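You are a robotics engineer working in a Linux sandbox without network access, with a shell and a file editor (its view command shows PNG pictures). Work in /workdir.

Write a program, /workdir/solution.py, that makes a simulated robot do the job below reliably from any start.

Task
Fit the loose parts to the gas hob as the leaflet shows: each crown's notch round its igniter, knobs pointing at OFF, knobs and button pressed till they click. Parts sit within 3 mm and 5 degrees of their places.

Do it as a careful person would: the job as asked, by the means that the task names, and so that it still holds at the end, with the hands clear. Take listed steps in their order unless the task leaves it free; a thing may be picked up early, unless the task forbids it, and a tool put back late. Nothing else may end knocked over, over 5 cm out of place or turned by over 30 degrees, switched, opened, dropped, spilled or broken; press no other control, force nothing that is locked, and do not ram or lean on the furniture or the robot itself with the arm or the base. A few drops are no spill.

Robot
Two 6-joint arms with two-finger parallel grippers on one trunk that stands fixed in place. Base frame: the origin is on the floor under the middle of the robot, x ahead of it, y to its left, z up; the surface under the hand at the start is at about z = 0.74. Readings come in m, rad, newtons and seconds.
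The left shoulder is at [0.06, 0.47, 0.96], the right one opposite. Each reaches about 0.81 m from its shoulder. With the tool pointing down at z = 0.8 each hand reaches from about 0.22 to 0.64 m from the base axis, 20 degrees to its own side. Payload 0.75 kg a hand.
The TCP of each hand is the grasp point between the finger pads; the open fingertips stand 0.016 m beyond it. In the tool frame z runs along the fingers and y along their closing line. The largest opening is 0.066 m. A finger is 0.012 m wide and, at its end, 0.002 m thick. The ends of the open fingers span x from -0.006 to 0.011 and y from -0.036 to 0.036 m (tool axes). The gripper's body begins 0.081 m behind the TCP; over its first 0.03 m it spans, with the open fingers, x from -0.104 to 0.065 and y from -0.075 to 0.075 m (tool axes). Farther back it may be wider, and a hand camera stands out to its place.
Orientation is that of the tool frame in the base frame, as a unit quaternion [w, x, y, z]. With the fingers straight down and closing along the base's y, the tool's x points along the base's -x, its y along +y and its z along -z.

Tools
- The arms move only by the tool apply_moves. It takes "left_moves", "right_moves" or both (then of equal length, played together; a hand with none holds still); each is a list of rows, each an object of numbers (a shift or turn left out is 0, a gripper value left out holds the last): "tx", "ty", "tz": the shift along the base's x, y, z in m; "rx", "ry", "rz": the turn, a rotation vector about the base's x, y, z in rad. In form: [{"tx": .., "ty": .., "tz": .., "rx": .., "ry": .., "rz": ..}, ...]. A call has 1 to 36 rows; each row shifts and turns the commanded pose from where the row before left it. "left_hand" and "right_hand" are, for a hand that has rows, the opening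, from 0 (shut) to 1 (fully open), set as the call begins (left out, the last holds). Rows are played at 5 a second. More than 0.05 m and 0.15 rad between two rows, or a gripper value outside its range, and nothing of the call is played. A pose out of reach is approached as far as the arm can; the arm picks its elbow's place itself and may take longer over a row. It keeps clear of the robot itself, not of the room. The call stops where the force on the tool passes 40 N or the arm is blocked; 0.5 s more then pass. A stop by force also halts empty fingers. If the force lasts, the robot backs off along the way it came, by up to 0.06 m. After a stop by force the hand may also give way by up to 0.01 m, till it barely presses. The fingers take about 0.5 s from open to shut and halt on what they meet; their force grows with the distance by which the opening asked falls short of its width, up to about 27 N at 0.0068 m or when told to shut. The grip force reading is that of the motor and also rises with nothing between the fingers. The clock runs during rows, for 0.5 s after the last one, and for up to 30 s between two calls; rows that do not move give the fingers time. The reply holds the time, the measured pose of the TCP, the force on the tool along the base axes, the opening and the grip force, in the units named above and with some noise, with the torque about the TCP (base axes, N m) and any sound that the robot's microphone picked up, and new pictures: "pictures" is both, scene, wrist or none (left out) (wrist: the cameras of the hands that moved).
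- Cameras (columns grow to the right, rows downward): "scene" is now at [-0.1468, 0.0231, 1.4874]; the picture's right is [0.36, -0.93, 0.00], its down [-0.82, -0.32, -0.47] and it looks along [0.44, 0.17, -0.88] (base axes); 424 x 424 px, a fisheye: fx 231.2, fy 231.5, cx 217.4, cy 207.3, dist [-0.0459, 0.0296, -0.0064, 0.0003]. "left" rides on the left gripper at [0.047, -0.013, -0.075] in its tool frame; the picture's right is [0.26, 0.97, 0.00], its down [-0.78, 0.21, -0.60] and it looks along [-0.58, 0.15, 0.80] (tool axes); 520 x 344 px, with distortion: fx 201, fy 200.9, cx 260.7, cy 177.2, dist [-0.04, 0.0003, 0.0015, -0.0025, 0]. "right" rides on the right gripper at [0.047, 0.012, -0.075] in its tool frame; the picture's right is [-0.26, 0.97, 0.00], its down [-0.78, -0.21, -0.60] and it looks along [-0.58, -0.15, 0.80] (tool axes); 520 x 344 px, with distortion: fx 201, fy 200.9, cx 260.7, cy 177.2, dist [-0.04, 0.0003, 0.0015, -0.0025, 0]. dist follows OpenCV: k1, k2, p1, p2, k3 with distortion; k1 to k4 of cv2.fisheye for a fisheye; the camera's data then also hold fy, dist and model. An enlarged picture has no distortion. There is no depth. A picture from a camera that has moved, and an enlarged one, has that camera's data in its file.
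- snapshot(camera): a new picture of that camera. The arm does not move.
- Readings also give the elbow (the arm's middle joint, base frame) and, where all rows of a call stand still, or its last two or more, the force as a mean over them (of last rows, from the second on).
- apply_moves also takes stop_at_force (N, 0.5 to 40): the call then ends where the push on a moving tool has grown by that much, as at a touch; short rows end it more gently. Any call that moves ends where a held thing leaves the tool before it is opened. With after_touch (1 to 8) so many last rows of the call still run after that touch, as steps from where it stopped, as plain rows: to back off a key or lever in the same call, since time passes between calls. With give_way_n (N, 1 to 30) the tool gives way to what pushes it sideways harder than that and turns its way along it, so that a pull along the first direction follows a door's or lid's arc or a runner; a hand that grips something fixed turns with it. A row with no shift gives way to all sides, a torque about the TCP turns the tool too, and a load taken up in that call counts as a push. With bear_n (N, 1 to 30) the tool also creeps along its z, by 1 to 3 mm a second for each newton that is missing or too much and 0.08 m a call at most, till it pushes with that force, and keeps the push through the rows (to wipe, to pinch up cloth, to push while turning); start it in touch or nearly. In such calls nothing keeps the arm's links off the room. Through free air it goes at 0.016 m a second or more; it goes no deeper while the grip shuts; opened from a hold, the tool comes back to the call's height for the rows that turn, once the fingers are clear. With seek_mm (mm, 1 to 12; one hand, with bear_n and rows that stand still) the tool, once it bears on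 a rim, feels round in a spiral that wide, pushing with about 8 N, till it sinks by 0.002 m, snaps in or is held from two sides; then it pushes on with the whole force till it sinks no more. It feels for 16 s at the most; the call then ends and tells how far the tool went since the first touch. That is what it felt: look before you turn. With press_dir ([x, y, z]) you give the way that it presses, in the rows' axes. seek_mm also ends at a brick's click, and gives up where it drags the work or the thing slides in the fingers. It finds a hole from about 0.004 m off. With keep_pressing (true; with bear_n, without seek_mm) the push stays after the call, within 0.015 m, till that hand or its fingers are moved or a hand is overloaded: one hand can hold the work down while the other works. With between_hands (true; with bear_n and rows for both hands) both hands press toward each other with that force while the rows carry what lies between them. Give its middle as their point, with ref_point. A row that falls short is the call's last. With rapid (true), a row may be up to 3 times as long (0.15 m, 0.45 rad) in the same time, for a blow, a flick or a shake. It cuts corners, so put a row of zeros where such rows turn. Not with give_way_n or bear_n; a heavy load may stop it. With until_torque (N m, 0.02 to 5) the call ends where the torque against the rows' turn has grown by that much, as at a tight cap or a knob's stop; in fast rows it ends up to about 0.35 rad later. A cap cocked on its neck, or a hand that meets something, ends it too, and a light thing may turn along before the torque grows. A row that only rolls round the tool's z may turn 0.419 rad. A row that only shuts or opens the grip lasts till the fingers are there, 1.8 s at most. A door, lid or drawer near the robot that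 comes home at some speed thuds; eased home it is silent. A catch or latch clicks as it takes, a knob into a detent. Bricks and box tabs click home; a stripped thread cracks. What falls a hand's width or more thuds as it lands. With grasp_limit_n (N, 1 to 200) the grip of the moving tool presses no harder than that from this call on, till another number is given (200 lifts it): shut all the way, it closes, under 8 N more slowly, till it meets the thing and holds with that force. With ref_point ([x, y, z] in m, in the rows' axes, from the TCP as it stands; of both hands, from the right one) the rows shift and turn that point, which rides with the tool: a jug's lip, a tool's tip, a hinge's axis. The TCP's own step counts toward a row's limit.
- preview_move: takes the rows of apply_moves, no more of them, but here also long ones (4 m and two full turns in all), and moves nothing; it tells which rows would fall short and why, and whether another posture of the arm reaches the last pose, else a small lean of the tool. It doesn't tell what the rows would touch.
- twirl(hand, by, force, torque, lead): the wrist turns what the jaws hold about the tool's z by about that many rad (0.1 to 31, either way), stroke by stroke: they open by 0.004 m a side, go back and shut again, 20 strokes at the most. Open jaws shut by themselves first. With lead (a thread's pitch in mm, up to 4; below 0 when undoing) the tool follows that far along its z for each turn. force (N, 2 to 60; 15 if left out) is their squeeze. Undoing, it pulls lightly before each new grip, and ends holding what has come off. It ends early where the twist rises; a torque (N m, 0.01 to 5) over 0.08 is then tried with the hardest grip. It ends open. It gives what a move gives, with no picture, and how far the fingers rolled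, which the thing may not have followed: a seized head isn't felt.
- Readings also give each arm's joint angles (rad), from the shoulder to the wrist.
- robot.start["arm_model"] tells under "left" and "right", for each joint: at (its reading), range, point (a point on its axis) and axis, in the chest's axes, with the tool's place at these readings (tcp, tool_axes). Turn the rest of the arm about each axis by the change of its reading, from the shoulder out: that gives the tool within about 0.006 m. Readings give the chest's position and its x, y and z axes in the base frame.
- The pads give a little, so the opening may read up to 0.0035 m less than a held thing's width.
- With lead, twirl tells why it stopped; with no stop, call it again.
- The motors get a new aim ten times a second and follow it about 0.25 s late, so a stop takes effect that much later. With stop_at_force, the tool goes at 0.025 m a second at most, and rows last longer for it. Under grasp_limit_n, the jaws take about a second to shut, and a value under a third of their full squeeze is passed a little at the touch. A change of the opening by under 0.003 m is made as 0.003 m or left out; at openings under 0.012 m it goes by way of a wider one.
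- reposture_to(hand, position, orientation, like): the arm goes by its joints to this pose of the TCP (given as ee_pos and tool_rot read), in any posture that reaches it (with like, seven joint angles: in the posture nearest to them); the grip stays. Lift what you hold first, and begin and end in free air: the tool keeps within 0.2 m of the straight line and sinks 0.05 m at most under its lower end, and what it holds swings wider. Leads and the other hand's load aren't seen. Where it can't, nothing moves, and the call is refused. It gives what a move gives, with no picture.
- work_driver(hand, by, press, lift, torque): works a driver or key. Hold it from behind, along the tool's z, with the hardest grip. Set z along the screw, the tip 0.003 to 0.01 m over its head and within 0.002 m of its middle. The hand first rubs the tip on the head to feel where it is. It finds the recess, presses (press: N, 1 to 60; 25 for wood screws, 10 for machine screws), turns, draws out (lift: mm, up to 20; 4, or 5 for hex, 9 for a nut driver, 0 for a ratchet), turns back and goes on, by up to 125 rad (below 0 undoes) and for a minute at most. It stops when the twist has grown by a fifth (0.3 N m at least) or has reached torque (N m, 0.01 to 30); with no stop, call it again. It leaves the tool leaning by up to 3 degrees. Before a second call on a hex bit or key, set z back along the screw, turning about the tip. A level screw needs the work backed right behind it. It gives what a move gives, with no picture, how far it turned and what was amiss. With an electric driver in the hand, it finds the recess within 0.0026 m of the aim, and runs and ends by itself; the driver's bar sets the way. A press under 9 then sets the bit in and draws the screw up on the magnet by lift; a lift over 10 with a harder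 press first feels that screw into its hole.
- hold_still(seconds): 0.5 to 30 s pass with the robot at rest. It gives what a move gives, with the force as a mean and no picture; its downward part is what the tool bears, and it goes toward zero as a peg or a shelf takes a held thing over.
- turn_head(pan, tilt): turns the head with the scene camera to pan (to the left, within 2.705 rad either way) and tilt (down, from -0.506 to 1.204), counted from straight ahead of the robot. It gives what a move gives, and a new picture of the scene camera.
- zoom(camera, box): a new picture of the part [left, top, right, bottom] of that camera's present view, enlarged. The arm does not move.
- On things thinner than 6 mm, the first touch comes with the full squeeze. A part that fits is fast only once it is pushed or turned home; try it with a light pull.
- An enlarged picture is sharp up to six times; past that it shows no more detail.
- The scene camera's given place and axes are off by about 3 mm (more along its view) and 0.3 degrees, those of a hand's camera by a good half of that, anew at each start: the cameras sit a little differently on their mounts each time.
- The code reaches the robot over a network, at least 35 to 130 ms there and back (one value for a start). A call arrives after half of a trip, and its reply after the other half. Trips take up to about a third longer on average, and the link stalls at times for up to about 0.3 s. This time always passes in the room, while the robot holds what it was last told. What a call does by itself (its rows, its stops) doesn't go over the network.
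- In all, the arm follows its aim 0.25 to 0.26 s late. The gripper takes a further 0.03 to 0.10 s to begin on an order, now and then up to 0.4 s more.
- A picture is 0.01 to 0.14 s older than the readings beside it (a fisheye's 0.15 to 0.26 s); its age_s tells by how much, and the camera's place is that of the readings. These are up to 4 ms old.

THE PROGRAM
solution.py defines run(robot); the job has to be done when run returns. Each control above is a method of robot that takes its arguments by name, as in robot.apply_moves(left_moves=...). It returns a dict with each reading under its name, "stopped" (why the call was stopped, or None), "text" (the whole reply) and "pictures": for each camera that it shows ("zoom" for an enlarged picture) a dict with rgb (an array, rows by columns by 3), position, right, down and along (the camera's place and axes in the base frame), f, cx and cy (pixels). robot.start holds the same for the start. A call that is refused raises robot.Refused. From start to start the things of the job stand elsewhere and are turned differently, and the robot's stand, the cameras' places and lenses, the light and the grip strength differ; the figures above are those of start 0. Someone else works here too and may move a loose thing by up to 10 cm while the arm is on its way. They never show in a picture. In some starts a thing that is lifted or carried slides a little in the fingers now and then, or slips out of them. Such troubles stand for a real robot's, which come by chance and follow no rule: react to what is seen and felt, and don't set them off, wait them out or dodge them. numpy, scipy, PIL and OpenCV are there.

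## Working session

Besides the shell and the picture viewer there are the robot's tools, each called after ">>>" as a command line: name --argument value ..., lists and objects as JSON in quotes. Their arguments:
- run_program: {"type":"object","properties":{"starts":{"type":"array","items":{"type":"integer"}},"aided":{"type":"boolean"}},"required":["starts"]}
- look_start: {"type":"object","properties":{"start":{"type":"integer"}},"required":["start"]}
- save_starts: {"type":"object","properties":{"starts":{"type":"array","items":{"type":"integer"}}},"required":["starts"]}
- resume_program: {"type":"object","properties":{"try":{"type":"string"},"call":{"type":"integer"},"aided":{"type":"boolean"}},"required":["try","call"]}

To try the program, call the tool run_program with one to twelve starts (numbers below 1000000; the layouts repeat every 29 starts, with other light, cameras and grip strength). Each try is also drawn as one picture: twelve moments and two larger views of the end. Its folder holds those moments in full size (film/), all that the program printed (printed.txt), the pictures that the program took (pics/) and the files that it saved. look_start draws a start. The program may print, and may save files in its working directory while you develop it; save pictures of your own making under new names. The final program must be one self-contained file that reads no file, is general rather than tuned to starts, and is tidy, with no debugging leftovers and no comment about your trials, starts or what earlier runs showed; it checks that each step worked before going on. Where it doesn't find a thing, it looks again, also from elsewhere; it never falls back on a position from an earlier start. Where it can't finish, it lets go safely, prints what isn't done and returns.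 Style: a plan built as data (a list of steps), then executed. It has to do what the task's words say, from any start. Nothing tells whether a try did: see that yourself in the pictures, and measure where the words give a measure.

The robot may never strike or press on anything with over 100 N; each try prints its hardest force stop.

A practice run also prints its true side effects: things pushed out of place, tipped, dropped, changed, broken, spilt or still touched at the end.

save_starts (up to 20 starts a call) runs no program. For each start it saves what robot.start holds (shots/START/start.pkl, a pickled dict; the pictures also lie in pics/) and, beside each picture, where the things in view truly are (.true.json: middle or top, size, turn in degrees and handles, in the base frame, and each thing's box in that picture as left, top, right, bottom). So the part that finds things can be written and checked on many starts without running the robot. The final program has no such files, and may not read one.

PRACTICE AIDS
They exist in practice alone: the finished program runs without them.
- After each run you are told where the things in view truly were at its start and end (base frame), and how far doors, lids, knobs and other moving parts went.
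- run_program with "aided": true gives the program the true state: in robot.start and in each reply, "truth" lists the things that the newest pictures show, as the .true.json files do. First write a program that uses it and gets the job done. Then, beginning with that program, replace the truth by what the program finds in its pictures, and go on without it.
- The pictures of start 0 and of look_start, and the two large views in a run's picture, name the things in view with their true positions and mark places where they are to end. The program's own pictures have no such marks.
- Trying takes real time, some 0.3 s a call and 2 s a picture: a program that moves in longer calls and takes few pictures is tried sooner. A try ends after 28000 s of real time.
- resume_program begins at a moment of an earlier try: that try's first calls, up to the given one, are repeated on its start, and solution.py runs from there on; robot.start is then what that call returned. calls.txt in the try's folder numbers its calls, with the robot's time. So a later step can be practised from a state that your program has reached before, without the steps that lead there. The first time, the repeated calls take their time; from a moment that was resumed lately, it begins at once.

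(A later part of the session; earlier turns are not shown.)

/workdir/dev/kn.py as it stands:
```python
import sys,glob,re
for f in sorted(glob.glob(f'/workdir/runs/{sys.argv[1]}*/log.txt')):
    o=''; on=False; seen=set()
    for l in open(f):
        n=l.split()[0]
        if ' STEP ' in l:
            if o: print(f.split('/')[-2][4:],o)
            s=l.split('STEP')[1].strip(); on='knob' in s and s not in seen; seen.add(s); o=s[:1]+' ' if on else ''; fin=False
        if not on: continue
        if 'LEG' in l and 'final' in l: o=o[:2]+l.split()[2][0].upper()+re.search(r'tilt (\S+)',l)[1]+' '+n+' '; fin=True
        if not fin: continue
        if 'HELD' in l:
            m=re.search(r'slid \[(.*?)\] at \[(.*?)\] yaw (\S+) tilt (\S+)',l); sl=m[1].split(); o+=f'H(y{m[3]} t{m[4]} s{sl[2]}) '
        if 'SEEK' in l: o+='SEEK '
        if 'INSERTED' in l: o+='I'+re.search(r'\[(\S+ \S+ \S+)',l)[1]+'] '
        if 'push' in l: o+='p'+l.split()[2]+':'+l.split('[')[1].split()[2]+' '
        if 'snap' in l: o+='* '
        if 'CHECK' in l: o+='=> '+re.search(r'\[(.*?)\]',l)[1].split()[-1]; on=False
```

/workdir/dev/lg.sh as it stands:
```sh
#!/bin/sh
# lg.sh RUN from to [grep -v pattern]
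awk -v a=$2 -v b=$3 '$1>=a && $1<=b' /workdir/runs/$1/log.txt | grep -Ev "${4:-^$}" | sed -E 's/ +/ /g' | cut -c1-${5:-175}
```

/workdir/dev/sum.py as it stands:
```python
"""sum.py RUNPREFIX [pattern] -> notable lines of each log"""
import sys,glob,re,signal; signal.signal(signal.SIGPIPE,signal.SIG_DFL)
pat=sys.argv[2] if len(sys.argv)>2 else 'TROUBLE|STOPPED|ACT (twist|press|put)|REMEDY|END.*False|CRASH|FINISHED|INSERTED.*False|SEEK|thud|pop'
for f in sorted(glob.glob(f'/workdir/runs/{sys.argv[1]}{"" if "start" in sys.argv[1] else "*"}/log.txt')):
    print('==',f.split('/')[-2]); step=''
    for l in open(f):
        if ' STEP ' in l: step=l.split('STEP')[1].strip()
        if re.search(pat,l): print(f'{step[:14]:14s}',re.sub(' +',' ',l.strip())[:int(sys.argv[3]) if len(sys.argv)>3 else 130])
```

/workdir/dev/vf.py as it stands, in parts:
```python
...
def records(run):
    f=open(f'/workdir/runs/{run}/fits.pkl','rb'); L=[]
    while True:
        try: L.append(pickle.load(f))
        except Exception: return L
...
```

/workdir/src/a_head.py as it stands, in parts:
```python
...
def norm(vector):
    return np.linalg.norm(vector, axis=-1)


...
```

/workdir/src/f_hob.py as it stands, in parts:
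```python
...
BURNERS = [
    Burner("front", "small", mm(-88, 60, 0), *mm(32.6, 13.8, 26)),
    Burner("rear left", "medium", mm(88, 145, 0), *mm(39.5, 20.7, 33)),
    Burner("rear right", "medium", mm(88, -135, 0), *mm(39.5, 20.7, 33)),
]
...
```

```bash
cd /workdir && dev/lg.sh 017_start5 160 292 'fit |steer' 150
```

```text
 160 HELD medium crown slid [0.0 -0.0 -0.1 -0.0 0.1 0.0] at [88.6 -134.9 797.3] yaw 179.7 tilt 0.1 TRUE [89.0 -135.0 800.0] yaw -180 tilt 0 ERR [-0.4 
 160 INSERTED rear right crown True [0.6 0.1 0.5 0.0 0.1 -0.3]
 161 line [-0.1 0.1 -0.3 -0.0 0.0 -0.0] F [-3. 1. 2.] n 1
 162 grip 66.0 -> 66.0 [-0.1 -0.0 -0.1 -0.0 0.0 -0.0]
 163 line [-0.8 -0.2 -0.4 -0.2 -0.0 -0.0] F [-1. -0. -7.] n 1
 164 cross left [0.502 0.28 0.898] miss [2.8 1.0 -0.8 1.9 0.0 -0.1]
 166 MEASURE medium crown True True at [88.2 -135.4 797.3] yaw 179.6 tilt 0.1 TRUE [89.0 -135.0 798.0] yaw -180 tilt 0 ERR [-0.8 -0.4 -0.7] -0.4
 166 CHECK rear right crown ok [-0.2 0.4 0.5 0.1 -0.4] [89.0 -135.0 798.0] yaw -180 tilt 0 ERR [-0.8 -0.4 -0.7] -0.4
 166 END rear right crown True 328s
 166 STEP front cap
 166 LEG right small cap from [36.7 -637.9 -44.0 0.2 0.2 0.0] to [-176.0 -400.0 -43.0 0.0 0.0 135.0] relay cost 2.2 tilt 0 q [0.51 0.73 1.52 0. 0.91 0
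 167 cross left [0.27 0.47 1.08] miss [8.1 -5.5 15.9 -0.4 -2.0 0.0]
 168 cross right [ 0.472 -0.235 0.822] miss [-3.0 -2.1 -6.1 -0.2 0.4 0.2]
 169 MEASURE small cap True True at [39.6 -637.0 746.0] yaw -0.2 tilt 0.0 TRUE [39.0 -638.0 746.0] yaw 145 tilt 0 ERR [0.6 1.0 0.0] 0.0
 170 settle True [-1.7 0.5 -3.4 -0.4 0.5 0.1] F [-7. -4. 4.] n 1
 171 MEASURE small cap True True at [39.8 -637.2 746.0] yaw -0.2 tilt 0.0 TRUE [39.0 -638.0 746.0] yaw 145 tilt 0 ERR [0.8 0.8 0.0] 0.0
 174 settle True [1.0 -0.6 -0.0 0.3 -0.3 -0.0] F [10. 5. -7.] n 3
 182 grip 0.0 -> 46.6 [0.5 0.1 -0.1 0.2 -0.2 -0.0]
 183 line [1.1 1.0 -3.6 -0.0 0.2 0.0] F [ 5. 2. -7.] n 1
 184 cross right [0.253 0.002 0.795] miss [-0.5 -4.8 1.3 -1.2 2.1 0.0]
 185 HELD small cap slid [-0.7 0.1 -0.3 -0.5 0.2 0.0] at [-176.1 -407.2 784.7] yaw 135.0 tilt 2.5 TRUE [-179.0 -404.0 785.0] yaw -80 tilt 2 ERR [2.9 -
 187 settle True [0.0 -0.0 -1.8 0.1 0.2 0.1] F [ 7. 14. -6.] n 2
 190 line [-0.2 -0.3 -0.3 -0.1 0.0 0.0] F [-3. -8. 2.] n 1
 191 grip 60.0 -> 59.6 [0.0 -0.7 0.1 -0.1 0.0 0.0]
 192 line [0.9 0.9 -3.5 -0.3 -0.2 0.0] F [ 1. 1. -7.] n 1
 192 LEG left small cap from [-176.0 -400.0 -43.0 0.0 0.0 135.0] to [-88.0 60.0 19.0 0.0 0.0 -59.9] final cost 0.3 tilt 0 q [ 1.17 0.81 1.32 0.01 0.98
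 193 cross right [ 0.27 -0.47 1.08] miss [-0.1 10.6 13.5 -2.1 0.7 0.1]
 194 cross left [0.252 0. 0.824] miss [-6.4 2.5 -5.0 1.3 0.6 -0.5]
 195 MEASURE small cap True True at [-177.7 -401.1 746.0] yaw 134.8 tilt 0.0 TRUE [-178.0 -402.0 746.0] yaw -80 tilt 0 ERR [0.3 0.9 0.0] 0.0
 199 settle True [0.6 -0.2 2.8 -0.4 0.2 0.2] F [ 7. -16. -5.] n 4
 200 MEASURE small cap True True at [-177.8 -401.1 746.0] yaw 134.8 tilt 0.0 TRUE [-178.0 -402.0 746.0] yaw -80 tilt 0 ERR [0.2 0.9 0.0] 0.0
 201 settle True [0.4 -0.8 2.8 -0.4 -0.0 -0.3] F [-2. 4. 5.] n 1
 206 grip 0.0 -> 46.4 [0.2 -0.7 -0.1 -0.2 -0.1 -0.0]
 207 line [0.1 -0.2 -4.6 0.3 0.0 0.0] F [-1. 2. -7.] n 1
 208 cross left [0.347 0.462 0.858] miss [0.9 -6.4 13.0 2.0 0.7 -0.1]
 210 HELD small cap slid [-0.1 0.7 -0.9 -0.4 1.9 0.1] at [-87.8 54.3 859.8] yaw -60.1 tilt 3.6 TRUE [-87.0 55.0 861.0] yaw 85 tilt 2 ERR [-0.8 -0.7 -1
 212 settle True [0.4 -0.3 0.7 -0.4 -0.1 -0.3] F [0. 0. 3.] n 2
 214 HELD small cap slid [-0.9 0.8 1.8 -0.2 -2.0 0.2] at [-86.9 60.5 820.9] yaw -60.4 tilt 2.1 TRUE [-87.0 61.0 824.0] yaw 85 tilt 2 ERR [0.1 -0.5 -3.
 216 settle True [-0.4 -0.3 -0.5 0.0 -0.1 0.2] F [-9. 1. -0.] n 2
 218 HELD small cap slid [-0.1 0.0 0.1 0.0 -0.1 -0.0] at [-88.2 60.0 821.7] yaw -59.9 tilt 0.2 TRUE [-88.0 60.0 825.0] yaw 85 tilt 0 ERR [-0.2 -0.0 -3
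 218 settle True [-0.4 -0.4 -0.6 -0.0 -0.2 0.2] F [-9. 1. -0.] n 0
 229 HELD small cap slid [-0.2 -0.0 -0.1 0.2 -2.2 0.0] at [-86.3 60.0 809.0] yaw -61.0 tilt 2.4 TRUE [-86.0 60.0 813.0] yaw 84 tilt 2 ERR [-0.3 0.0 -4
 229 INSERTED front cap True [2.0 0.0 1.0 -0.2 -2.3 -1.0]
 230 line [-0.0 0.5 -1.6 -0.1 0.1 -0.1] F [-5. -1. -1.] n 1
 231 grip 60.0 -> 59.6 [0.3 -0.0 0.1 -0.0 -0.0 -0.1]
 232 line [4.7 -1.0 0.4 -0.3 -0.5 0.1] F [ 0. 0. -8.] n 1
 233 cross left [0.342 0.474 0.894] miss [-0.3 -0.6 -0.3 -0.3 -0.8 -0.2]
 235 MEASURE small cap True True at [-86.6 60.5 806.3] yaw -61.0 tilt 0.4 TRUE [-87.0 60.0 810.0] yaw 84 tilt 0 ERR [0.4 0.5 -3.7] 0.0
 235 CHECK front cap ok [1.4 0.5 -1.7 0.4 0.0] [-87.0 60.0 810.0] yaw 84 tilt 0 ERR [0.4 0.5 -3.7] 0.0
 235 END front cap True 418s
 235 STEP rear left cap
 235 LEG right medium cap from [125.7 -524.4 -43.8 0.2 0.2 -0.0] to [-149.0 -360.0 -43.0 0.0 0.0 90.0] relay cost 3.6 tilt 10 q [ 0.62 1.07 0.84 -0.07
 236 cross left [0.27 0.47 1.08] miss [5.7 -0.2 6.1 0.2 -0.9 -0.1]
 237 cross right [ 0.545 -0.126 0.821] miss [-2.4 -0.1 -9.4 -0.6 0.9 0.1]
 238 MEASURE medium cap True True at [131.5 -525.2 746.0] yaw -0.2 tilt 0.0 TRUE [129.0 -524.0 746.0] yaw 92 tilt 0 ERR [2.5 -1.2 0.0] 0.0
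 241 settle True [0.1 0.5 -2.0 -0.2 -0.3 -0.2] F [20. 15. -6.] n 3
 242 MEASURE medium cap True True at [131.4 -525.5 746.0] yaw -0.2 tilt 0.0 TRUE [129.0 -524.0 746.0] yaw 92 tilt 0 ERR [2.4 -1.5 0.0] 0.0
 243 settle True [-0.5 -0.9 -2.4 -0.2 0.3 -0.1] F [-16. -11. 3.] n 1
 248 grip 0.0 -> 60.0 [-0.5 -0.0 -0.6 -0.0 -0.0 0.1]
 249 line [0.1 -0.5 -5.0 -0.5 0.6 -0.0] F [ 3. 2. -7.] n 1
 251 cross right [0.284 0.036 0.794] miss [3.3 -2.7 5.9 0.4 2.2 -0.0]
 252 HELD medium cap slid [-1.1 -0.5 0.3 -0.1 -0.4 -0.1] at [-144.3 -364.2 788.5] yaw 89.9 tilt 2.2 TRUE [-147.0 -364.0 790.0] yaw -177 tilt 2 ERR [2.
 254 settle True [-0.5 -1.3 -2.0 0.1 -0.1 -0.1] F [-1. -3. 3.] n 2
 257 line [-0.0 0.1 -0.0 0.0 0.0 0.0] F [-2. -4. 5.] n 1
 258 grip 66.0 -> 65.6 [-0.5 0.1 -0.0 -0.0 0.2 -0.2]
 259 line [0.1 0.2 -2.9 -0.2 -0.1 0.3] F [ 3. 7. -7.] n 1
 259 LEG left medium cap from [-149.0 -360.0 -43.0 0.0 0.0 90.0] to [88.0 145.0 19.0 0.0 0.0 150.2] final cost 0.2 tilt nan q [1.08 0.75 1.45 0.01 0.9
 260 cross right [ 0.27 -0.47 1.08] miss [3.1 8.8 14.1 1.2 2.0 0.3]
 261 cross left [0.284 0.038 0.824] miss [-3.7 2.7 -6.0 0.8 0.3 -0.1]
 262 MEASURE medium cap True True at [-152.2 -359.7 746.0] yaw 89.8 tilt 0.0 TRUE [-151.0 -360.0 746.0] yaw -177 tilt 0 ERR [-1.2 0.3 0.0] 0.0
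 263 settle True [-0.0 0.9 -1.5 0.5 0.3 -0.0] F [ 1. -3. 3.] n 1
 264 MEASURE medium cap True True at [-152.1 -359.9 746.0] yaw 89.8 tilt 0.0 TRUE [-151.0 -360.0 746.0] yaw -177 tilt 0 ERR [-1.1 0.1 0.0] 0.0
 266 settle True [1.5 -0.4 -2.9 -0.1 -0.1 -0.0] F [-1. 0. -7.] n 2
 271 grip 0.0 -> 60.8 [-0.1 -0.2 -0.1 0.1 -0.1 0.0]
 272 line [-0.7 0.7 -2.8 0.1 0.2 -0.1] F [-1. 0. -7.] n 1
 273 cross left [0.522 0.546 0.858] miss [0.8 -4.8 -1.2 -0.4 0.0 0.7]
 275 HELD medium cap slid [-1.3 -0.3 0.6 -0.1 -0.2 -0.0] at [90.0 140.0 843.5] yaw 150.6 tilt 0.2 TRUE [90.0 140.0 847.0] yaw -116 tilt 0 ERR [0.0 0.0
 278 settle True [-0.0 -0.1 -0.5 0.1 0.0 -0.4] F [-12. -2. 0.] n 3
 280 HELD medium cap slid [-0.0 0.0 0.0 -0.1 -0.1 0.0] at [88.1 145.3 821.5] yaw 149.6 tilt 0.3 TRUE [88.0 145.0 825.0] yaw -117 tilt 0 ERR [0.1 0.3 -
 280 settle True [-0.2 0.1 -0.7 0.2 -0.0 -0.3] F [-12. -2. 0.] n 0
 288 SEEK [1.4 0.1 -9.8 -0.0 0.1 -0.0] [-6. -1. 5.]
 290 HELD medium cap slid [0.4 -0.0 -1.2 0.3 0.1 -0.0] at [90.2 145.5 806.1] yaw 149.7 tilt 0.1 TRUE [90.0 146.0 810.0] yaw -117 tilt 0 ERR [0.2 -0.5 
 290 INSERTED rear left cap True [2.2 0.5 -1.9 0.0 -0.1 -0.3]
 291 line [0.0 0.1 -0.1 -0.0 0.0 -0.0] F [-5. -0. 4.] n 1
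 292 grip 66.0 -> 66.0 [1.3 -0.6 -0.1 0.0 -0.3 -0.0]
```

```bash
cd /workdir && cat > dev/jumps.py <<'EOF'
"""jumps.py RUNPREFIX: changes of seated crowns, with the calls between which they came"""
exec(open('/workdir/dev/vf.py').read().split("if __name__")[0])
for d in sorted(glob.glob(f'/workdir/runs/{sys.argv[1]}*')):
    run=d.split('/')[-1]
    try: R=records(run)
    except Exception: continue
    hob=None; last={}; print('==',run)
    for r in R:
        for t in r.get('truth',[]):
            if t['name']=='gas hob' and hob is None: hob=np.array(t['centre'])*[1,1,0]
        if hob is None: continue
        for t in r['truth']:
            if 'crown' not in t['name']: continue
            c=(np.array(t['centre'])-hob)*1e3
            b=min(BURNERS,key=lambda b:norm(b.centre[:2]*1e3-c[:2]))
            if norm(b.centre[:2]*1e3-c[:2])>5 or c[2]>798.6: continue
            v=(round(c[0]),round(c[1]),round(t['yaw'])); o=last.get(b.name)
            if o and (v[2]!=o[0][2] or abs(v[0]-o[0][0])+abs(v[1]-o[0][1])>1): print(' ',b.name,o[0],'->',v,'between',o[1],r['call'])
            last[b.name]=(v,r['call'])
EOF
python3 dev/jumps.py 016; python3 dev/jumps.py 017; dev/lg.sh 017_start5 218 229 'fit ' 150;  dev/lg.sh 017_start3 176 187 'fit ' 150; dev/lg.sh 017_start1 254 270 'fit ' 150
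```

```text
== 016_start11
== 016_start13
== 016_start2
== 016_start4
== 016_start6
== 016_start7
== 017_start1
  rear left (87, 145, -90) -> (87, 145, -87) between 201 210
  rear right (89, -135, -91) -> (87, -135, -96) between 256 269
  front (-87, 60, -90) -> (-88, 59, -90) between 275 284
  rear left (87, 145, -87) -> (89, 146, -87) between 340 351
== 017_start10
== 017_start3
  front (-88, 59, -90) -> (-88, 60, -86) between 181 186
  rear right (88, -134, -90) -> (88, -134, -91) between 318 319
  rear right (88, -134, -91) -> (88, -134, -90) between 319 324
== 017_start4
  rear left (88, 145, -90) -> (87, 146, -86) between 207 214
  front (-87, 59, -88) -> (-89, 60, -91) between 207 214
  rear right (89, -136, -90) -> (88, -135, -90) between 215 220
  rear left (87, 146, -86) -> (87, 146, -90) between 215 220
  front (-89, 60, -91) -> (-88, 61, -91) between 268 278
  rear left (87, 146, -90) -> (86, 147, -91) between 802 815
  front (-88, 61, -91) -> (-90, 64, -92) between 802 1490
  rear left (86, 147, -91) -> (85, 148, -92) between 1971 1988
  rear left (85, 148, -92) -> (87, 149, -92) between 3375 3395
  rear left (86, 148, -92) -> (85, 147, -94) between 3512 3533
  rear left (85, 147, -94) -> (85, 147, -95) between 3540 3558
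== 017_start5
  front (-87, 60, -90) -> (-88, 60, -89) between 106 117
  rear right (89, -135, -90) -> (87, -135, -93) between 218 228
  front (-87, 60, -89) -> (-87, 60, -90) between 229 234
  rear right (87, -135, -93) -> (88, -134, -83) between 280 289
  rear right (88, -135, -83) -> (87, -134, -83) between 706 716
  front (-87, 60, -90) -> (-88, 61, -90) between 706 716
== 017_start6
  rear right (89, -135, -90) -> (88, -134, -93) between 228 229
  rear right (88, -134, -93) -> (88, -136, -93) between 229 234
== 017_start7
  front (-87, 60, -90) -> (-87, 61, -91) between 281 286
== 017_start8
  rear left (87, 146, -90) -> (88, 143, -91) between 220 232
  front (-89, 60, -90) -> (-87, 59, -92) between 220 232
  rear right (87, -135, -89) -> (88, -135, -87) between 232 238
  front (-87, 59, -92) -> (-87, 58, -91) between 305 310
  rear right (88, -135, -87) -> (89, -136, -92) between 371 376
 218 HELD small cap slid [-0.1 0.0 0.1 0.0 -0.1 -0.0] at [-88.2 60.0 821.7] yaw -59.9 tilt 0.2 TRUE [-88.0 60.0 825.0] yaw 85 tilt 0 ERR [-0.2 -0.0 -3
 218 settle True [-0.4 -0.4 -0.6 -0.0 -0.2 0.2] F [-9. 1. -0.] n 0
 219 steer [0.5 -0.4 1.3] dz -4.9 F [0. 0. 4.]
 220 steer [-0.5 -0.2 -1.5] dz 0.0 F [-5. -1. 2.]
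 221 steer [-0.5 0.1 0.0] dz 0.0 F [-2. 1. 2.]
 222 steer [-0.4 0.1 0.0] dz 0.0 F [-5. 0. -1.]
 223 steer [-0.3 0.1 0.1] dz 0.0 F [-5. 0. 2.]
 224 steer [1.7 0.1 0.2] dz -4.0 F [-4. 0. 3.]
 225 steer [3.1 -0.5 2.5] dz -4.0 F [-1. -0. 10.]
 226 steer [2.0 -0.5 2.7] dz -4.0 F [-1. 0. 9.]
 227 steer [1.8 -0.1 3.1] dz -3.8 F [-6. -1. 9.]
 229 HELD small cap slid [-0.2 -0.0 -0.1 0.2 -2.2 0.0] at [-86.3 60.0 809.0] yaw -61.0 tilt 2.4 TRUE [-86.0 60.0 813.0] yaw 84 tilt 2 ERR [-0.3 0.0 -4
 229 INSERTED front cap True [2.0 0.0 1.0 -0.2 -2.3 -1.0]
 176 steer [0.2 -0.8 2.9] dz -4.0 F [ 3. -2. 3.]
 177 steer [0.6 -0.9 2.6] dz -4.0 F [ 2. -1. 4.]
 178 steer [0.0 -0.7 2.5] dz -4.0 F [ 3. -2. 4.]
 179 steer [-0.2 -0.4 0.6] dz -3.2 F [-0. -1. 3.]
 181 HELD medium crown slid [0.0 -0.0 -0.0 0.1 0.0 -0.0] at [88.1 -134.6 796.4] yaw 179.7 tilt 0.6 TRUE [89.0 -134.0 799.0] yaw -180 tilt 1 ERR [-0.9 
 181 INSERTED rear right crown True [0.0 0.3 -0.4 -0.4 0.4 -0.3]
 182 line [0.0 0.1 -0.3 0.0 -0.0 0.0] F [-6. 4. 3.] n 1
 183 grip 66.0 -> 66.0 [-0.0 0.1 0.0 -0.0 -0.0 0.1]
 184 line [-0.5 -0.6 -2.2 0.0 0.2 -0.0] F [ 0. 0. -7.] n 1
 185 cross left [0.513 0.275 0.897] miss [3.5 -0.3 3.7 -1.5 0.6 0.3]
 187 MEASURE medium crown True True at [86.6 -133.5 796.9] yaw 179.8 tilt 0.1 TRUE [89.0 -134.0 798.0] yaw -180 tilt 0 ERR [-2.4 0.5 -1.1] -0.2
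 187 CHECK rear right crown ok [1.5 -1.5 0.1 0.1 -0.2] [89.0 -134.0 798.0] yaw -180 tilt 0 ERR [-2.4 0.5 -1.1] -0.2
 187 END rear right crown True 355s
 187 STEP front cap
 187 LEG left small cap from [-117.8 -422.8 -44.2 0.0 0.2 0.0] to [-88.0 60.0 19.0 0.0 0.0 0.3] final cost 0.8 tilt 8 q [ 1.09 0.89 1.18 -0.02 0.93 0.
 254 MEASURE small cap True True at [-95.9 -179.1 789.0] yaw 29.7 tilt 0.0 TRUE [-96.0 -179.0 792.0] yaw 101 tilt 0 ERR [0.1 -0.1 -3.0] 0.0
 255 settle True [1.4 -0.6 -0.4 0.0 0.1 -0.3] F [ 1. -4. 3.] n 1
 256 MEASURE small cap True True at [-95.9 -179.3 789.0] yaw 29.7 tilt 0.0 TRUE [-96.0 -179.0 792.0] yaw 101 tilt 0 ERR [0.1 -0.3 -3.0] 0.0
 257 settle True [0.8 0.8 -3.2 0.4 0.3 -0.2] F [ 2. -2. 5.] n 1
 258 steer [-0.7 0.6 -1.8] dz -1.8 F [ 2. -3. 3.]
 259 steer [-1.7 1.3 -1.3] dz 0.0 F [-2. 3. 3.]
 260 steer [-0.4 -1.6 -0.1] dz 0.0 F [ 2. -4. 2.]
 261 steer [0.3 -0.6 -0.2] dz 0.0 F [ 3. -4. 2.]
 262 steer [0.4 1.7 -0.2] dz 0.0 F [-3. 3. 1.]
 263 steer [-0.8 1.4 0.9] dz -8.9 F [ 2. -2. 3.]
 264 steer [-1.0 0.8 -2.1] dz -0.9 F [-3. 4. 4.]
 265 steer [-1.2 0.6 -1.9] dz 2.1 F [ 4. -5. -5.]
 266 grip 0.0 -> 45.9 [1.0 -1.3 0.2 -0.3 -0.4 0.1]
 267 line [-1.9 2.4 -3.3 0.4 0.3 -0.1] F [-1. 0. -7.] n 1
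 268 cross left [0.355 0.315 0.858] miss [1.8 -4.1 9.5 -0.6 -0.8 0.2]
 270 HELD small cap slid [-0.9 -0.2 0.2 -0.4 -0.7 -0.0] at [-85.1 54.7 855.6] yaw 45.2 tilt 1.7 TRUE [-85.0 55.0 860.0] yaw 116 tilt 1 ERR [-0.1 -0.3 
```

```bash
cd /workdir && grep -h "CHECK.*cap\|CHECK rear right crown" runs/017_start{1,5,7}/log.txt | cut -c1-60 | head -30; cat dev/lib.py
```

```text
 217   CHECK rear right crown ok [0.2 0.2 -0.1 0.0 -0.7]  [8
 291   CHECK front cap ok [-0.3 -0.6 -2.1 0.5 0.0]  [-88.0 5
 358   CHECK rear left cap ok [0.8 0.4 -2.0 0.4 0.0]  [89.0 
 426   CHECK rear right cap ok [-0.1 0.4 -2.0 0.3 0.0]  [88.
1284   CHECK front cap ok [-0.3 -0.5 -1.9 0.2 0.0]  [-88.0 5
1287   CHECK rear left cap ok [0.8 0.3 -1.5 0.2 0.0]  [89.0 
1290   CHECK rear right cap ok [0.2 0.6 -1.2 0.3 0.0]  [88.0
 166   CHECK rear right crown ok [-0.2 0.4 0.5 0.1 -0.4]  [8
 235   CHECK front cap ok [1.4 0.5 -1.7 0.4 0.0]  [-87.0 60.
 296   CHECK rear left cap ok [1.8 0.6 -1.7 0.2 0.0]  [90.0 
 367   CHECK rear right cap ok [0.7 -0.3 -1.6 0.2 0.0]  [89.
1297   CHECK front cap ok [1.3 0.7 -1.9 0.3 0.0]  [-87.0 61.
1300   CHECK rear left cap ok [1.8 0.7 -1.5 0.3 0.0]  [89.0 
1303   CHECK rear right cap ok [0.2 -0.4 -1.0 0.3 0.0]  [87.
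 213   CHECK rear right crown REMEDY [0.3 -0.1 0.2 0.3 -13.4
 217   CHECK rear right crown ok [1.1 -0.4 -0.5 0.1 0.1]  [8
 287   CHECK front cap ok [0.9 1.4 -1.5 0.5 0.0]  [-87.0 61.
 347   CHECK rear left cap ok [0.4 -0.2 -1.8 0.3 0.0]  [88.0
 404   CHECK rear right cap ok [0.6 0.7 -2.5 0.4 0.0]  [89.0
 775   CHECK front cap ok [0.6 1.2 -1.7 0.6 0.0]  [-87.0 61.
 778   CHECK rear left cap ok [0.5 -0.2 -1.4 0.3 0.0]  [88.0
 782   CHECK rear right cap ok [1.5 0.5 -1.7 0.9 0.0]  [88.0
import pickle,glob,sys,time,os
for f in sorted(glob.glob('/workdir/src/[a-z]_*.py')): exec(compile(open(f).read(),f,'exec'))
np.set_printoptions(precision=4,suppress=True,linewidth=170)
def load(f): return pickle.load(open(f,'rb'))
def quat(q): return Rotation.from_quat([q[1],q[2],q[3],q[0]]).as_matrix()
def readpose(r,h): return pose(r[h+'_ee_pos'],quat(r[h+'_tool_rot']))
def draw(pic,items,scale=2,text=None):
    im=cv2.resize(np.ascontiguousarray(pic.rgb[:,:,::-1]),None,fx=scale,fy=scale,interpolation=cv2.INTER_CUBIC)
    im=(255*(im/255.)**0.7).astype(np.uint8)
    m=cv2.resize(pic.hidden.astype(np.uint8),None,fx=scale,fy=scale,interpolation=cv2.INTER_NEAREST)
    cv2.drawContours(im,cv2.findContours(m,cv2.RETR_LIST,cv2.CHAIN_APPROX_NONE)[0],-1,(255,0,255),1)
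    for shape,place,col in items:
        rows=visible_edges(pic,shape,place)
        for u in pic.pixels(carry(place,rows[:,:3])):
            cv2.circle(im,tuple(np.rint(((u+.5)*scale-.5)*16).astype(int)),12,col,-1,cv2.LINE_AA,4)
    if text: cv2.putText(im,text,(3,14),0,.5,(0,255,255),1)
    return im
def grid(L,cols,f='/workdir/view/a.png'):
    h=max(i.shape[0] for i in L); w=max(i.shape[1] for i in L)
    L=[np.pad(i,((0,h-i.shape[0]),(0,w-i.shape[1]),(0,0))) for i in L]
    while len(L)%cols: L.append(L[0]*0)
    cv2.imwrite(f,np.vstack([np.hstack(L[i:i+cols]) for i in range(0,len(L),cols)]))
_mounts={}
def mount_of(run,h):
    if (run,h) not in _mounts:
        s=int(run.rstrip('/').split('start')[-1]); d=load(f'/workdir/shots/{s}/start.pkl'); P=Picture(d['pictures'][h]); e=inverse(P.camera)@readpose(d,h)
        _mounts[run,h]=inverse(fit_shape([P],finger_shape(.066),e,spread(1.5*MM,.15*DEG)).place)
    return _mounts[run,h]
def handpic(run,n,h):
    p=load(f'/workdir/runs/{run}/{n}.pkl'); P=Picture(p); P.read=p['read']; P.tool=readpose(P.read,h); P.mount=mount_of(run,h)
    P.cover(finger_blocks(P.read[h+'_grip_width']),inverse(P.mount)); return P
def plot(series,w=330,h=230,title='',lines=True):
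    im=np.full((h,w,3),255,np.uint8); A=np.vstack([np.c_[x,y] for x,y in series]); lo,hi=A.min(0),A.max(0); hi=np.maximum(hi,lo+1e-9)
    f=lambda p:(int(30+(p[0]-lo[0])/(hi[0]-lo[0])*(w-40)),int(h-18-(p[1]-lo[1])/(hi[1]-lo[1])*(h-36)))
    cv2.line(im,f((lo[0],0)),f((hi[0],0)),(200,200,200)); cv2.line(im,f((0,lo[1])),f((0,hi[1])),(200,200,200))
    for (x,y),c in zip(series,[(200,0,0),(0,0,220),(0,150,0),(150,0,150),(0,150,150),(0,0,0)]*5):
        P=[f(p) for p in zip(x,y)]
        for p in P: cv2.circle(im,p,2,c,-1)
        if lines:
            for a,b in zip(P,P[1:]): cv2.line(im,a,b,c)
    cv2.putText(im,'%s x[%.3g,%.3g] y[%.3g,%.3g]'%(title,lo[0],hi[0],lo[1],hi[1]),(2,12),0,.4,(0,0,0)); return im
def kept(f):
    D,k=load(f); L=[]
    for d in D:
        p=Picture.__new__(Picture); p.__dict__.update(d); L.append(p)
    return L,k
def mmdeg(g): return (g*[1e3,1e3,1e3,57.3,57.3,57.3]).round(1)
```

```bash
cd /workdir && python3 dev/vf.py raw 017_start1 425 1289 017_start5 366 234 raw 017_start7 212 216
```

```text
(no output)
```

View /workdir/view/a.png

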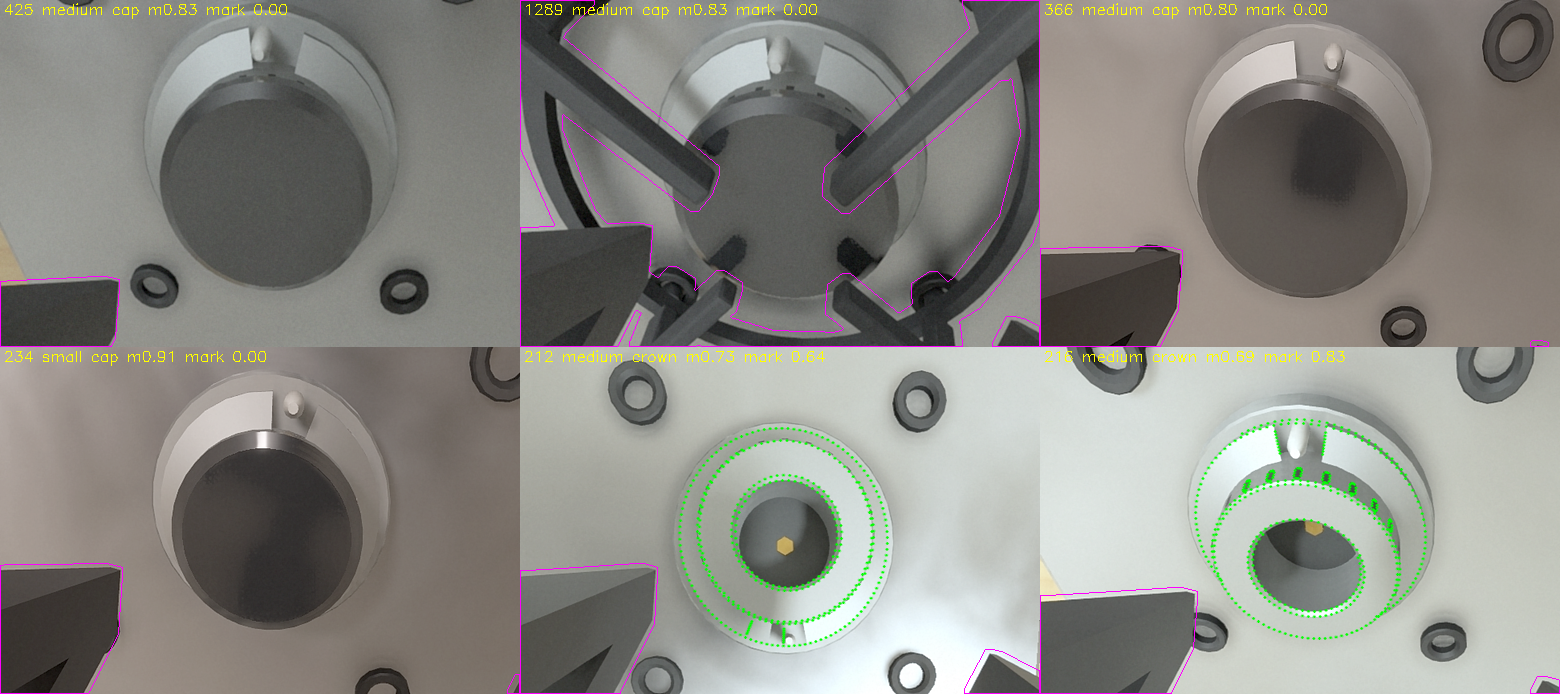

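```bash
cd /workdir && python3 dev/kn.py 017 | cut -c1-260; for s in 1 3 5 6 7 8 10; do python3 dev/sum.py 017_start$s 'ACT press' 60; done
```

```text
start1 r R16 556 H(y2.8 t1.8 s0.9) H(y5.0 t2.3 s-0.4) H(y-7.7 t0.1 s-0.0) H(y-0.3 t0.3 s-0.1) H(y-0.6 t0.9 s-0.1) I-0.2 1.4 9.9] p8:-6.7 p14:-3.6 * p20:-2.5 => -3.0
start1 m L8 1138 H(y-3.1 t2.6 s3.1) H(y-0.4 t0.4 s0.5) H(y-0.8 t0.9 s0.0) I0.5 -0.6 0.6] p8:-1.0 p14:-0.4 * p20:-1.2 => -1.0
start1 l L10 1203 H(y-2.0 t4.0 s3.2) H(y-0.0 t0.3 s-0.1) H(y-0.4 t1.0 s0.1) I0.6 0.4 0.2] p8:-0.6 * p14:-0.8 => 0.5
start10 r R16 536 H(y-1.5 t2.4 s1.6) H(y-1.0 t0.2 s-0.1) H(y1.0 t0.9 s0.1) I0.2 0.8 0.5] p8:-0.3 p14:-0.3 p20:-1.2 * p26:-5.1 => -7.3
start10 m L0 1113 H(y1.1 t2.7 s2.1) H(y-1.6 t3.1 s3.0) H(y-0.2 t0.5 s0.1) H(y0.3 t1.1 s-0.1) I0.0 -0.1 0.8] p8:-1.4 p14:-0.5 * p20:-1.0 => 0.0
start10 l L0 1180 H(y-0.7 t1.0 s5.1) H(y0.0 t0.2 s-0.1) H(y-0.2 t0.1 s0.0) I1.0 -1.6 10.0] p8:-0.8 p14:-6.8 p20:-3.4 * p26:-1.6 => -1.8
start3 r L0 471 H(y0.1 t0.7 s-0.9) H(y0.6 t0.4 s-0.0) H(y0.2 t0.6 s-0.0) I-0.1 0.1 1.0] p8:-1.1 * p14:-1.3 => -0.2
start3 m L0 542 H(y-5.6 t1.9 s3.7) H(y-0.4 t0.0 s0.0) SEEK H(y-4.3 t3.3 s-1.5) I0.2 -0.3 -0.6] * p8:-1.2 => -3.8
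start3 l L0 1097 H(y-0.9 t1.4 s3.8) H(y0.4 t0.3 s-0.0) H(y-0.3 t0.5 s-0.2) I-0.0 -0.9 -0.3] p8:-0.1 p14:-0.1 p20:-1.4 p26:-4.3 * p32:-1.1 => -10.6
start4 r R1 511 H(y0.7 t0.4 s2.8) H(y0.1 t0.3 s0.0) H(y0.4 t0.2 s-0.1) I0.4 0.2 0.0] p8:-0.1 p14:-0.2 * p20:-2.6 => 0.8
start4 m R8 553 H(y0.7 t0.4 s1.2) H(y-0.3 t0.1 s-0.0) SEEK H(y13.0 t0.2 s-2.8) I-0.4 1.0 0.3] p8:-0.3 * p14:-0.9 => 13.0
start4 l L0 2039 H(y-1.4 t3.5 s-0.1) H(y-3.0 t1.9 s-0.0) H(y-3.6 t2.1 s0.1) H(y-3.1 t3.3 s0.4) H(y-5.9 t9.0 s-0.2) I-0.9 1.2 0.8] p8:-0.5 p14:-0.3 p20:-0.8 p26:-2.1 p32:-3.3 p38:0.2 => -9.7
start5 r L0 530 H(y-0.4 t1.6 s1.1) H(y-0.3 t0.2 s0.0) H(y-0.8 t0.9 s-0.0) I-0.6 0.6 7.0] p8:-0.7 p14:-3.1 p20:-0.5 p26:-5.7 * p32:-1.1 => -15.1
start5 m L0 648 H(y-0.2 t1.3 s0.4) H(y-0.3 t0.3 s-0.0) H(y-0.7 t1.2 s-0.1) I0.9 -0.1 9.7] p8:-1.5 p14:-2.4 p20:-4.5 p26:-1.9 * p32:-4.0 => -12.8
start5 l Lnan 1216 H(y1.6 t2.6 s1.0) H(y0.1 t0.2 s0.0) H(y-0.3 t0.4 s-0.0) I-0.5 0.7 0.0] p8:-0.1 p14:-0.3 p20:-0.1 * p26:-1.4 => -0.1
start6 r L0 504 H(y-0.0 t1.0 s-0.0) H(y-0.1 t0.2 s-0.0) H(y-0.1 t0.2 s-0.1) I0.3 -0.5 0.8] p8:-0.3 p14:-0.4 * p20:-0.9 => -1.3
start6 m Lnan 573 H(y-0.1 t1.6 s0.5) H(y-0.2 t0.4 s-0.1) H(y-0.3 t0.7 s-0.0) I-0.0 -1.0 9.5] p8:-3.0 p14:-2.0 p20:-3.5 p26:-1.5 * p32:-1.2 => 0.2
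start6 l L30 618 H(y-6.0 t2.7 s0.6) H(y1.5 t0.2 s-0.1) H(y-1.6 t0.6 s-0.1) I0.4 -0.4 0.2] p8:-0.5 * p14:-1.0 => 5.6
start7 r R16 520 H(y-0.3 t2.6 s0.4) H(y0.4 t0.3 s0.0) H(y0.5 t0.4 s-0.1) I-0.2 0.7 11.2] H(y0.6 t0.7 s-0.0) H(y-0.0 t0.2 s-0.0) SEEK H(y-2.6 t0.8 s-0.6) I-0.5 -0.3 1.7] * p8:-1.5 => -1.1
start7 m L8 597 H(y-2.4 t0.4 s3.6) H(y0.7 t0.7 s0.2) H(y0.1 t1.4 s-0.1) I1.5 -0.5 9.8] p8:-5.4 p14:-4.7 * p20:-1.0 => -2.1
start7 l L10 662 H(y-1.5 t3.1 s3.4) H(y-0.4 t0.2 s0.0) SEEK H(y-0.1 t0.2 s0.0) I0.7 -0.1 -0.2] * p8:-0.9 => 0.1
start8 r L0 632 H(y-2.3 t0.5 s2.6) H(y0.5 t0.3 s0.0) H(y-0.5 t0.4 s-0.1) I0.1 -0.1 0.5] p8:-0.6 * p14:-1.2 => -0.8
start8 m L0 700 H(y-1.5 t0.4 s2.7) H(y-0.2 t0.3 s-0.0) H(y-0.0 t0.4 s-0.0) I0.1 0.1 -0.1] p8:-0.2 p14:-0.1 * p20:-1.3 => 0.1
start8 l L0 805 H(y-0.8 t0.3 s-0.0) H(y0.1 t0.2 s-0.0) H(y1.0 t0.5 s-0.0) I0.3 -0.2 0.2] p8:-0.3 p14:-0.2 * p20:-0.9 => 1.4
== 017_start1
== 017_start3
left knob      1443 ACT press_home
middle knob    1648 ACT press_home
== 017_start5
right knob     600 ACT press_home
middle knob    1321 ACT press_home
== 017_start6
== 017_start7
== 017_start8
== 017_start10
```

```bash
cd /workdir && dev/lg.sh 017_start3 1443 1470 'fit ' 190; echo; dev/lg.sh 017_start5 596 628 'fit ' 190
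```

```text
1443 MEASURE knob True True at [-138.8 -85.0 798.2] yaw -2.5 tilt 0.5 TRUE [-139.0 -85.0 802.0] yaw -2 tilt 0 ERR [0.2 -0.0 -3.8] -0.5
1443 CHECK left knob REMEDY [-0.7 -0.0 -0.4 0.5 -2.5] [-139.0 -85.0 802.0] yaw -2 tilt 0 ERR [0.2 -0.0 -3.8] -0.5
1443 ACT press_home
1443 LEG left knob from [-138.7 -85.0 3.2 0.1 -0.5 -2.2] to [-138.7 -85.0 3.2 0.1 -0.5 -2.2] final cost 0.1 tilt 0 q [ 0.59 0.15 2.33 -0.03 0.65 -0.23]
1444 cross left [0.304 0.309 0.871] miss [-1.3 0.8 -0.8 1.3 0.6 -0.1]
1446 MEASURE knob True True at [-138.0 -85.3 798.5] yaw -2.3 tilt 0.4 TRUE [-139.0 -85.0 802.0] yaw -2 tilt 0 ERR [1.0 -0.3 -3.5] -0.3
1449 settle True [-0.8 0.6 -0.9 0.2 0.2 -0.1] F [ 1. -1. -6.] n 3
1451 MEASURE knob True True at [-138.1 -85.4 798.9] yaw -2.3 tilt 0.3 TRUE [-139.0 -85.0 802.0] yaw -2 tilt 0 ERR [0.9 -0.4 -3.1] -0.3
1452 settle True [-0.0 -0.9 0.6 0.0 -0.1 0.1] F [ 1. -1. 4.] n 1
1453 grip 0.0 -> 0.0 [-0.9 -0.7 -0.7 -0.2 0.1 -0.5]
1454 steer [-0.1 0.1 0.1] dz 0.0 F [ 2. -1. 3.]
1455 steer [0.4 0.2 0.8] dz -4.0 F [ 2. -1. 4.]
1456 steer [0.6 0.1 0.5] dz -4.0 F [ 3. -0. 4.]
1457 steer [0.6 -0.2 1.7] dz -3.9 F [-0. 0. 10.]
1458 push 8 [-0.1 -0.0 -0.2 -0.1 0.0 0.1] [ 0. 1. 10.]
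1459 push 14 [-0.3 0.5 -0.0 -0.2 -0.1 0.4] [ 0. 0. 12.]
1460 TEXT heard: snap
1460 push 20 [-0.3 0.4 -0.9 -0.0 -0.1 0.4] [ 7. -5. 17.]
1461 line [-1.0 1.1 -1.3 0.2 0.1 0.3] F [-0. 0. -8.] n 1
1462 cross left [0.305 0.323 0.884] miss [2.0 -1.2 0.1 0.7 -0.0 -0.6]
1464 MEASURE knob True True at [-137.5 -84.7 797.3] yaw -1.6 tilt 0.2 TRUE [-139.0 -85.0 801.0] yaw -2 tilt 0 ERR [1.5 0.3 -3.7] 0.4
1464 CHECK left knob ok [0.6 0.4 -1.3 0.2 -1.6] [-139.0 -85.0 801.0] yaw -2 tilt 0 ERR [1.5 0.3 -3.7] 0.4
1464 END left knob True 2691s
1464 STEP spark button
1464 LEG right spark button from [77.5 -583.9 -43.1 0.0 0.1 -0.0] to [-151.0 -380.0 -43.0 0.0 0.0 30.0] relay cost 2.0 tilt 8 q [0.53 0.85 1.26 0.05 0.93 0.1 ]
1465 cross left [0.27 0.47 1.08] miss [4.7 -0.8 4.3 -0.2 -0.8 0.7]
1466 cross right [ 0.517 -0.188 0.825] miss [-2.2 -0.6 -2.7 -0.6 0.9 0.1]
1467 MEASURE spark button True True at [78.1 -583.0 748.0] yaw -0.3 tilt 0.0 TRUE [80.0 -583.0 748.0] yaw 50 tilt 0 ERR [-1.9 0.0 -0.0] 0.0

 597 MEASURE knob True True at [-137.6 -195.2 799.1] yaw -1.5 tilt 0.2 TRUE [-138.0 -195.0 802.0] yaw -1 tilt 0 ERR [0.4 -0.2 -2.9] -0.5
 597 CHECK right knob REMEDY [0.4 -0.2 0.5 0.2 -1.5] [-138.0 -195.0 802.0] yaw -1 tilt 0 ERR [0.4 -0.2 -2.9] -0.5
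 598 cross left [0.261 0.184 0.876] miss [3.7 -0.5 5.5 1.4 2.2 0.8]
 600 MEASURE knob True True at [-137.8 -195.5 798.9] yaw -1.6 tilt 0.6 TRUE [-138.0 -195.0 802.0] yaw -1 tilt 0 ERR [0.2 -0.5 -3.1] -0.6
 600 CHECK right knob REMEDY [0.1 -0.6 0.3 0.6 -1.6] [-138.0 -195.0 802.0] yaw -1 tilt 0 ERR [0.2 -0.5 -3.1] -0.6
 600 ACT press_home
 600 LEG left knob from [-137.9 -195.6 3.9 -0.5 0.2 -1.5] to [-137.9 -195.6 3.9 -0.5 0.2 -1.5] final cost 0.1 tilt 1 q [0.84 0.32 2.05 0.02 0.74 0.06]
 601 cross left [0.296 0.204 0.872] miss [-3.5 1.2 -4.6 1.7 0.8 0.1]
 603 MEASURE knob True True at [-137.2 -195.1 798.8] yaw -1.4 tilt 0.3 TRUE [-138.0 -195.0 802.0] yaw -1 tilt 0 ERR [0.8 -0.1 -3.2] -0.4
 604 settle True [1.2 -0.9 -2.7 0.0 0.1 -0.1] F [ 2. -2. 5.] n 1
 606 MEASURE knob True True at [-137.5 -195.2 798.6] yaw -1.5 tilt 0.3 TRUE [-138.0 -195.0 802.0] yaw -1 tilt 0 ERR [0.5 -0.2 -3.4] -0.5
 607 settle True [0.7 -0.5 1.6 0.1 0.1 0.2] F [ 2. -1. 4.] n 1
 608 grip 0.0 -> 0.0 [-1.1 -1.1 -1.1 -0.1 -0.2 0.1]
 609 steer [-0.2 0.2 -1.0] dz 0.0 F [-0. 1. 2.]
 610 steer [-0.7 1.2 0.1] dz -4.0 F [-2. 4. 3.]
 611 steer [0.4 0.1 1.6] dz -4.0 F [0. 1. 4.]
 612 steer [0.7 -0.5 2.9] dz -3.8 F [ 2. -0. 9.]
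 613 push 8 [0.1 0.2 -0.2 0.1 -0.2 0.0] [ 2. -2. 14.]
 614 push 14 [-0.5 0.5 0.0 0.2 0.1 -0.1] [ 1. -1. 16.]
 615 TEXT heard: snap
 615 push 20 [-0.2 -0.1 -1.3 -0.0 -0.1 -0.1] [ 5. -6. 21.]
 616 line [-0.3 0.5 -2.8 0.1 0.1 -0.1] F [ 0. -0. -8.] n 1
 617 cross left [0.294 0.219 0.884] miss [1.8 -1.8 3.3 0.7 -0.7 0.1]
 619 MEASURE knob True True at [-137.9 -194.8 797.6] yaw -1.7 tilt 0.1 TRUE [-138.0 -195.0 801.0] yaw -2 tilt 0 ERR [0.1 0.2 -3.4] 0.3
 619 CHECK right knob ok [0.2 0.2 -1.0 0.1 -1.7] [-138.0 -195.0 801.0] yaw -2 tilt 0 ERR [0.1 0.2 -3.4] 0.3
 619 END right knob True 1173s
 619 STEP middle knob
 620 cross left [0.27 0.47 1.08] miss [1.7 -1.1 2.9 -0.5 0.5 0.2]
 621 cross right [ 0.444 -0.188 0.828] miss [-3.1 -2.8 -3.8 -0.7 1.2 0.5]
 622 MEASURE knob True True at [4.8 -559.0 752.0] yaw 8.5 tilt 0.0 TRUE [4.0 -560.0 752.0] yaw 9 tilt 0 ERR [0.8 1.0 0.0] -0.5
 622 LEG right knob from [4.8 -559.0 -43.0 0.0 0.0 8.7] to [-142.0 -360.0 -43.0 0.0 0.0 15.0] relay cost 2.1 tilt 8 q [ 0.66 0.71 1.56 0.05 0.75 -0.26]
 623 cross right [ 0.434 -0.161 0.825] miss [0.2 -1.2 -9.0 -0.1 2.0 0.1]
 624 MEASURE knob True True at [3.2 -560.4 752.0] yaw 8.6 tilt 0.0 TRUE [4.0 -560.0 752.0] yaw 9 tilt 0 ERR [-0.8 -0.4 0.0] -0.4
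 625 settle True [0.7 -0.5 2.3 0.1 -0.1 -0.1] F [2. 1. 4.] n 1
 626 MEASURE knob True True at [3.2 -560.8 752.0] yaw 8.6 tilt 0.0 TRUE [4.0 -560.0 752.0] yaw 9 tilt 0 ERR [-0.8 -0.8 0.0] -0.4
 627 settle True [0.8 0.4 -0.1 0.0 -0.2 -0.0] F [1. 1. 4.] n 1
 628 steer [-0.8 0.2 -1.7] dz -4.9 F [-2. -2. 3.]
```

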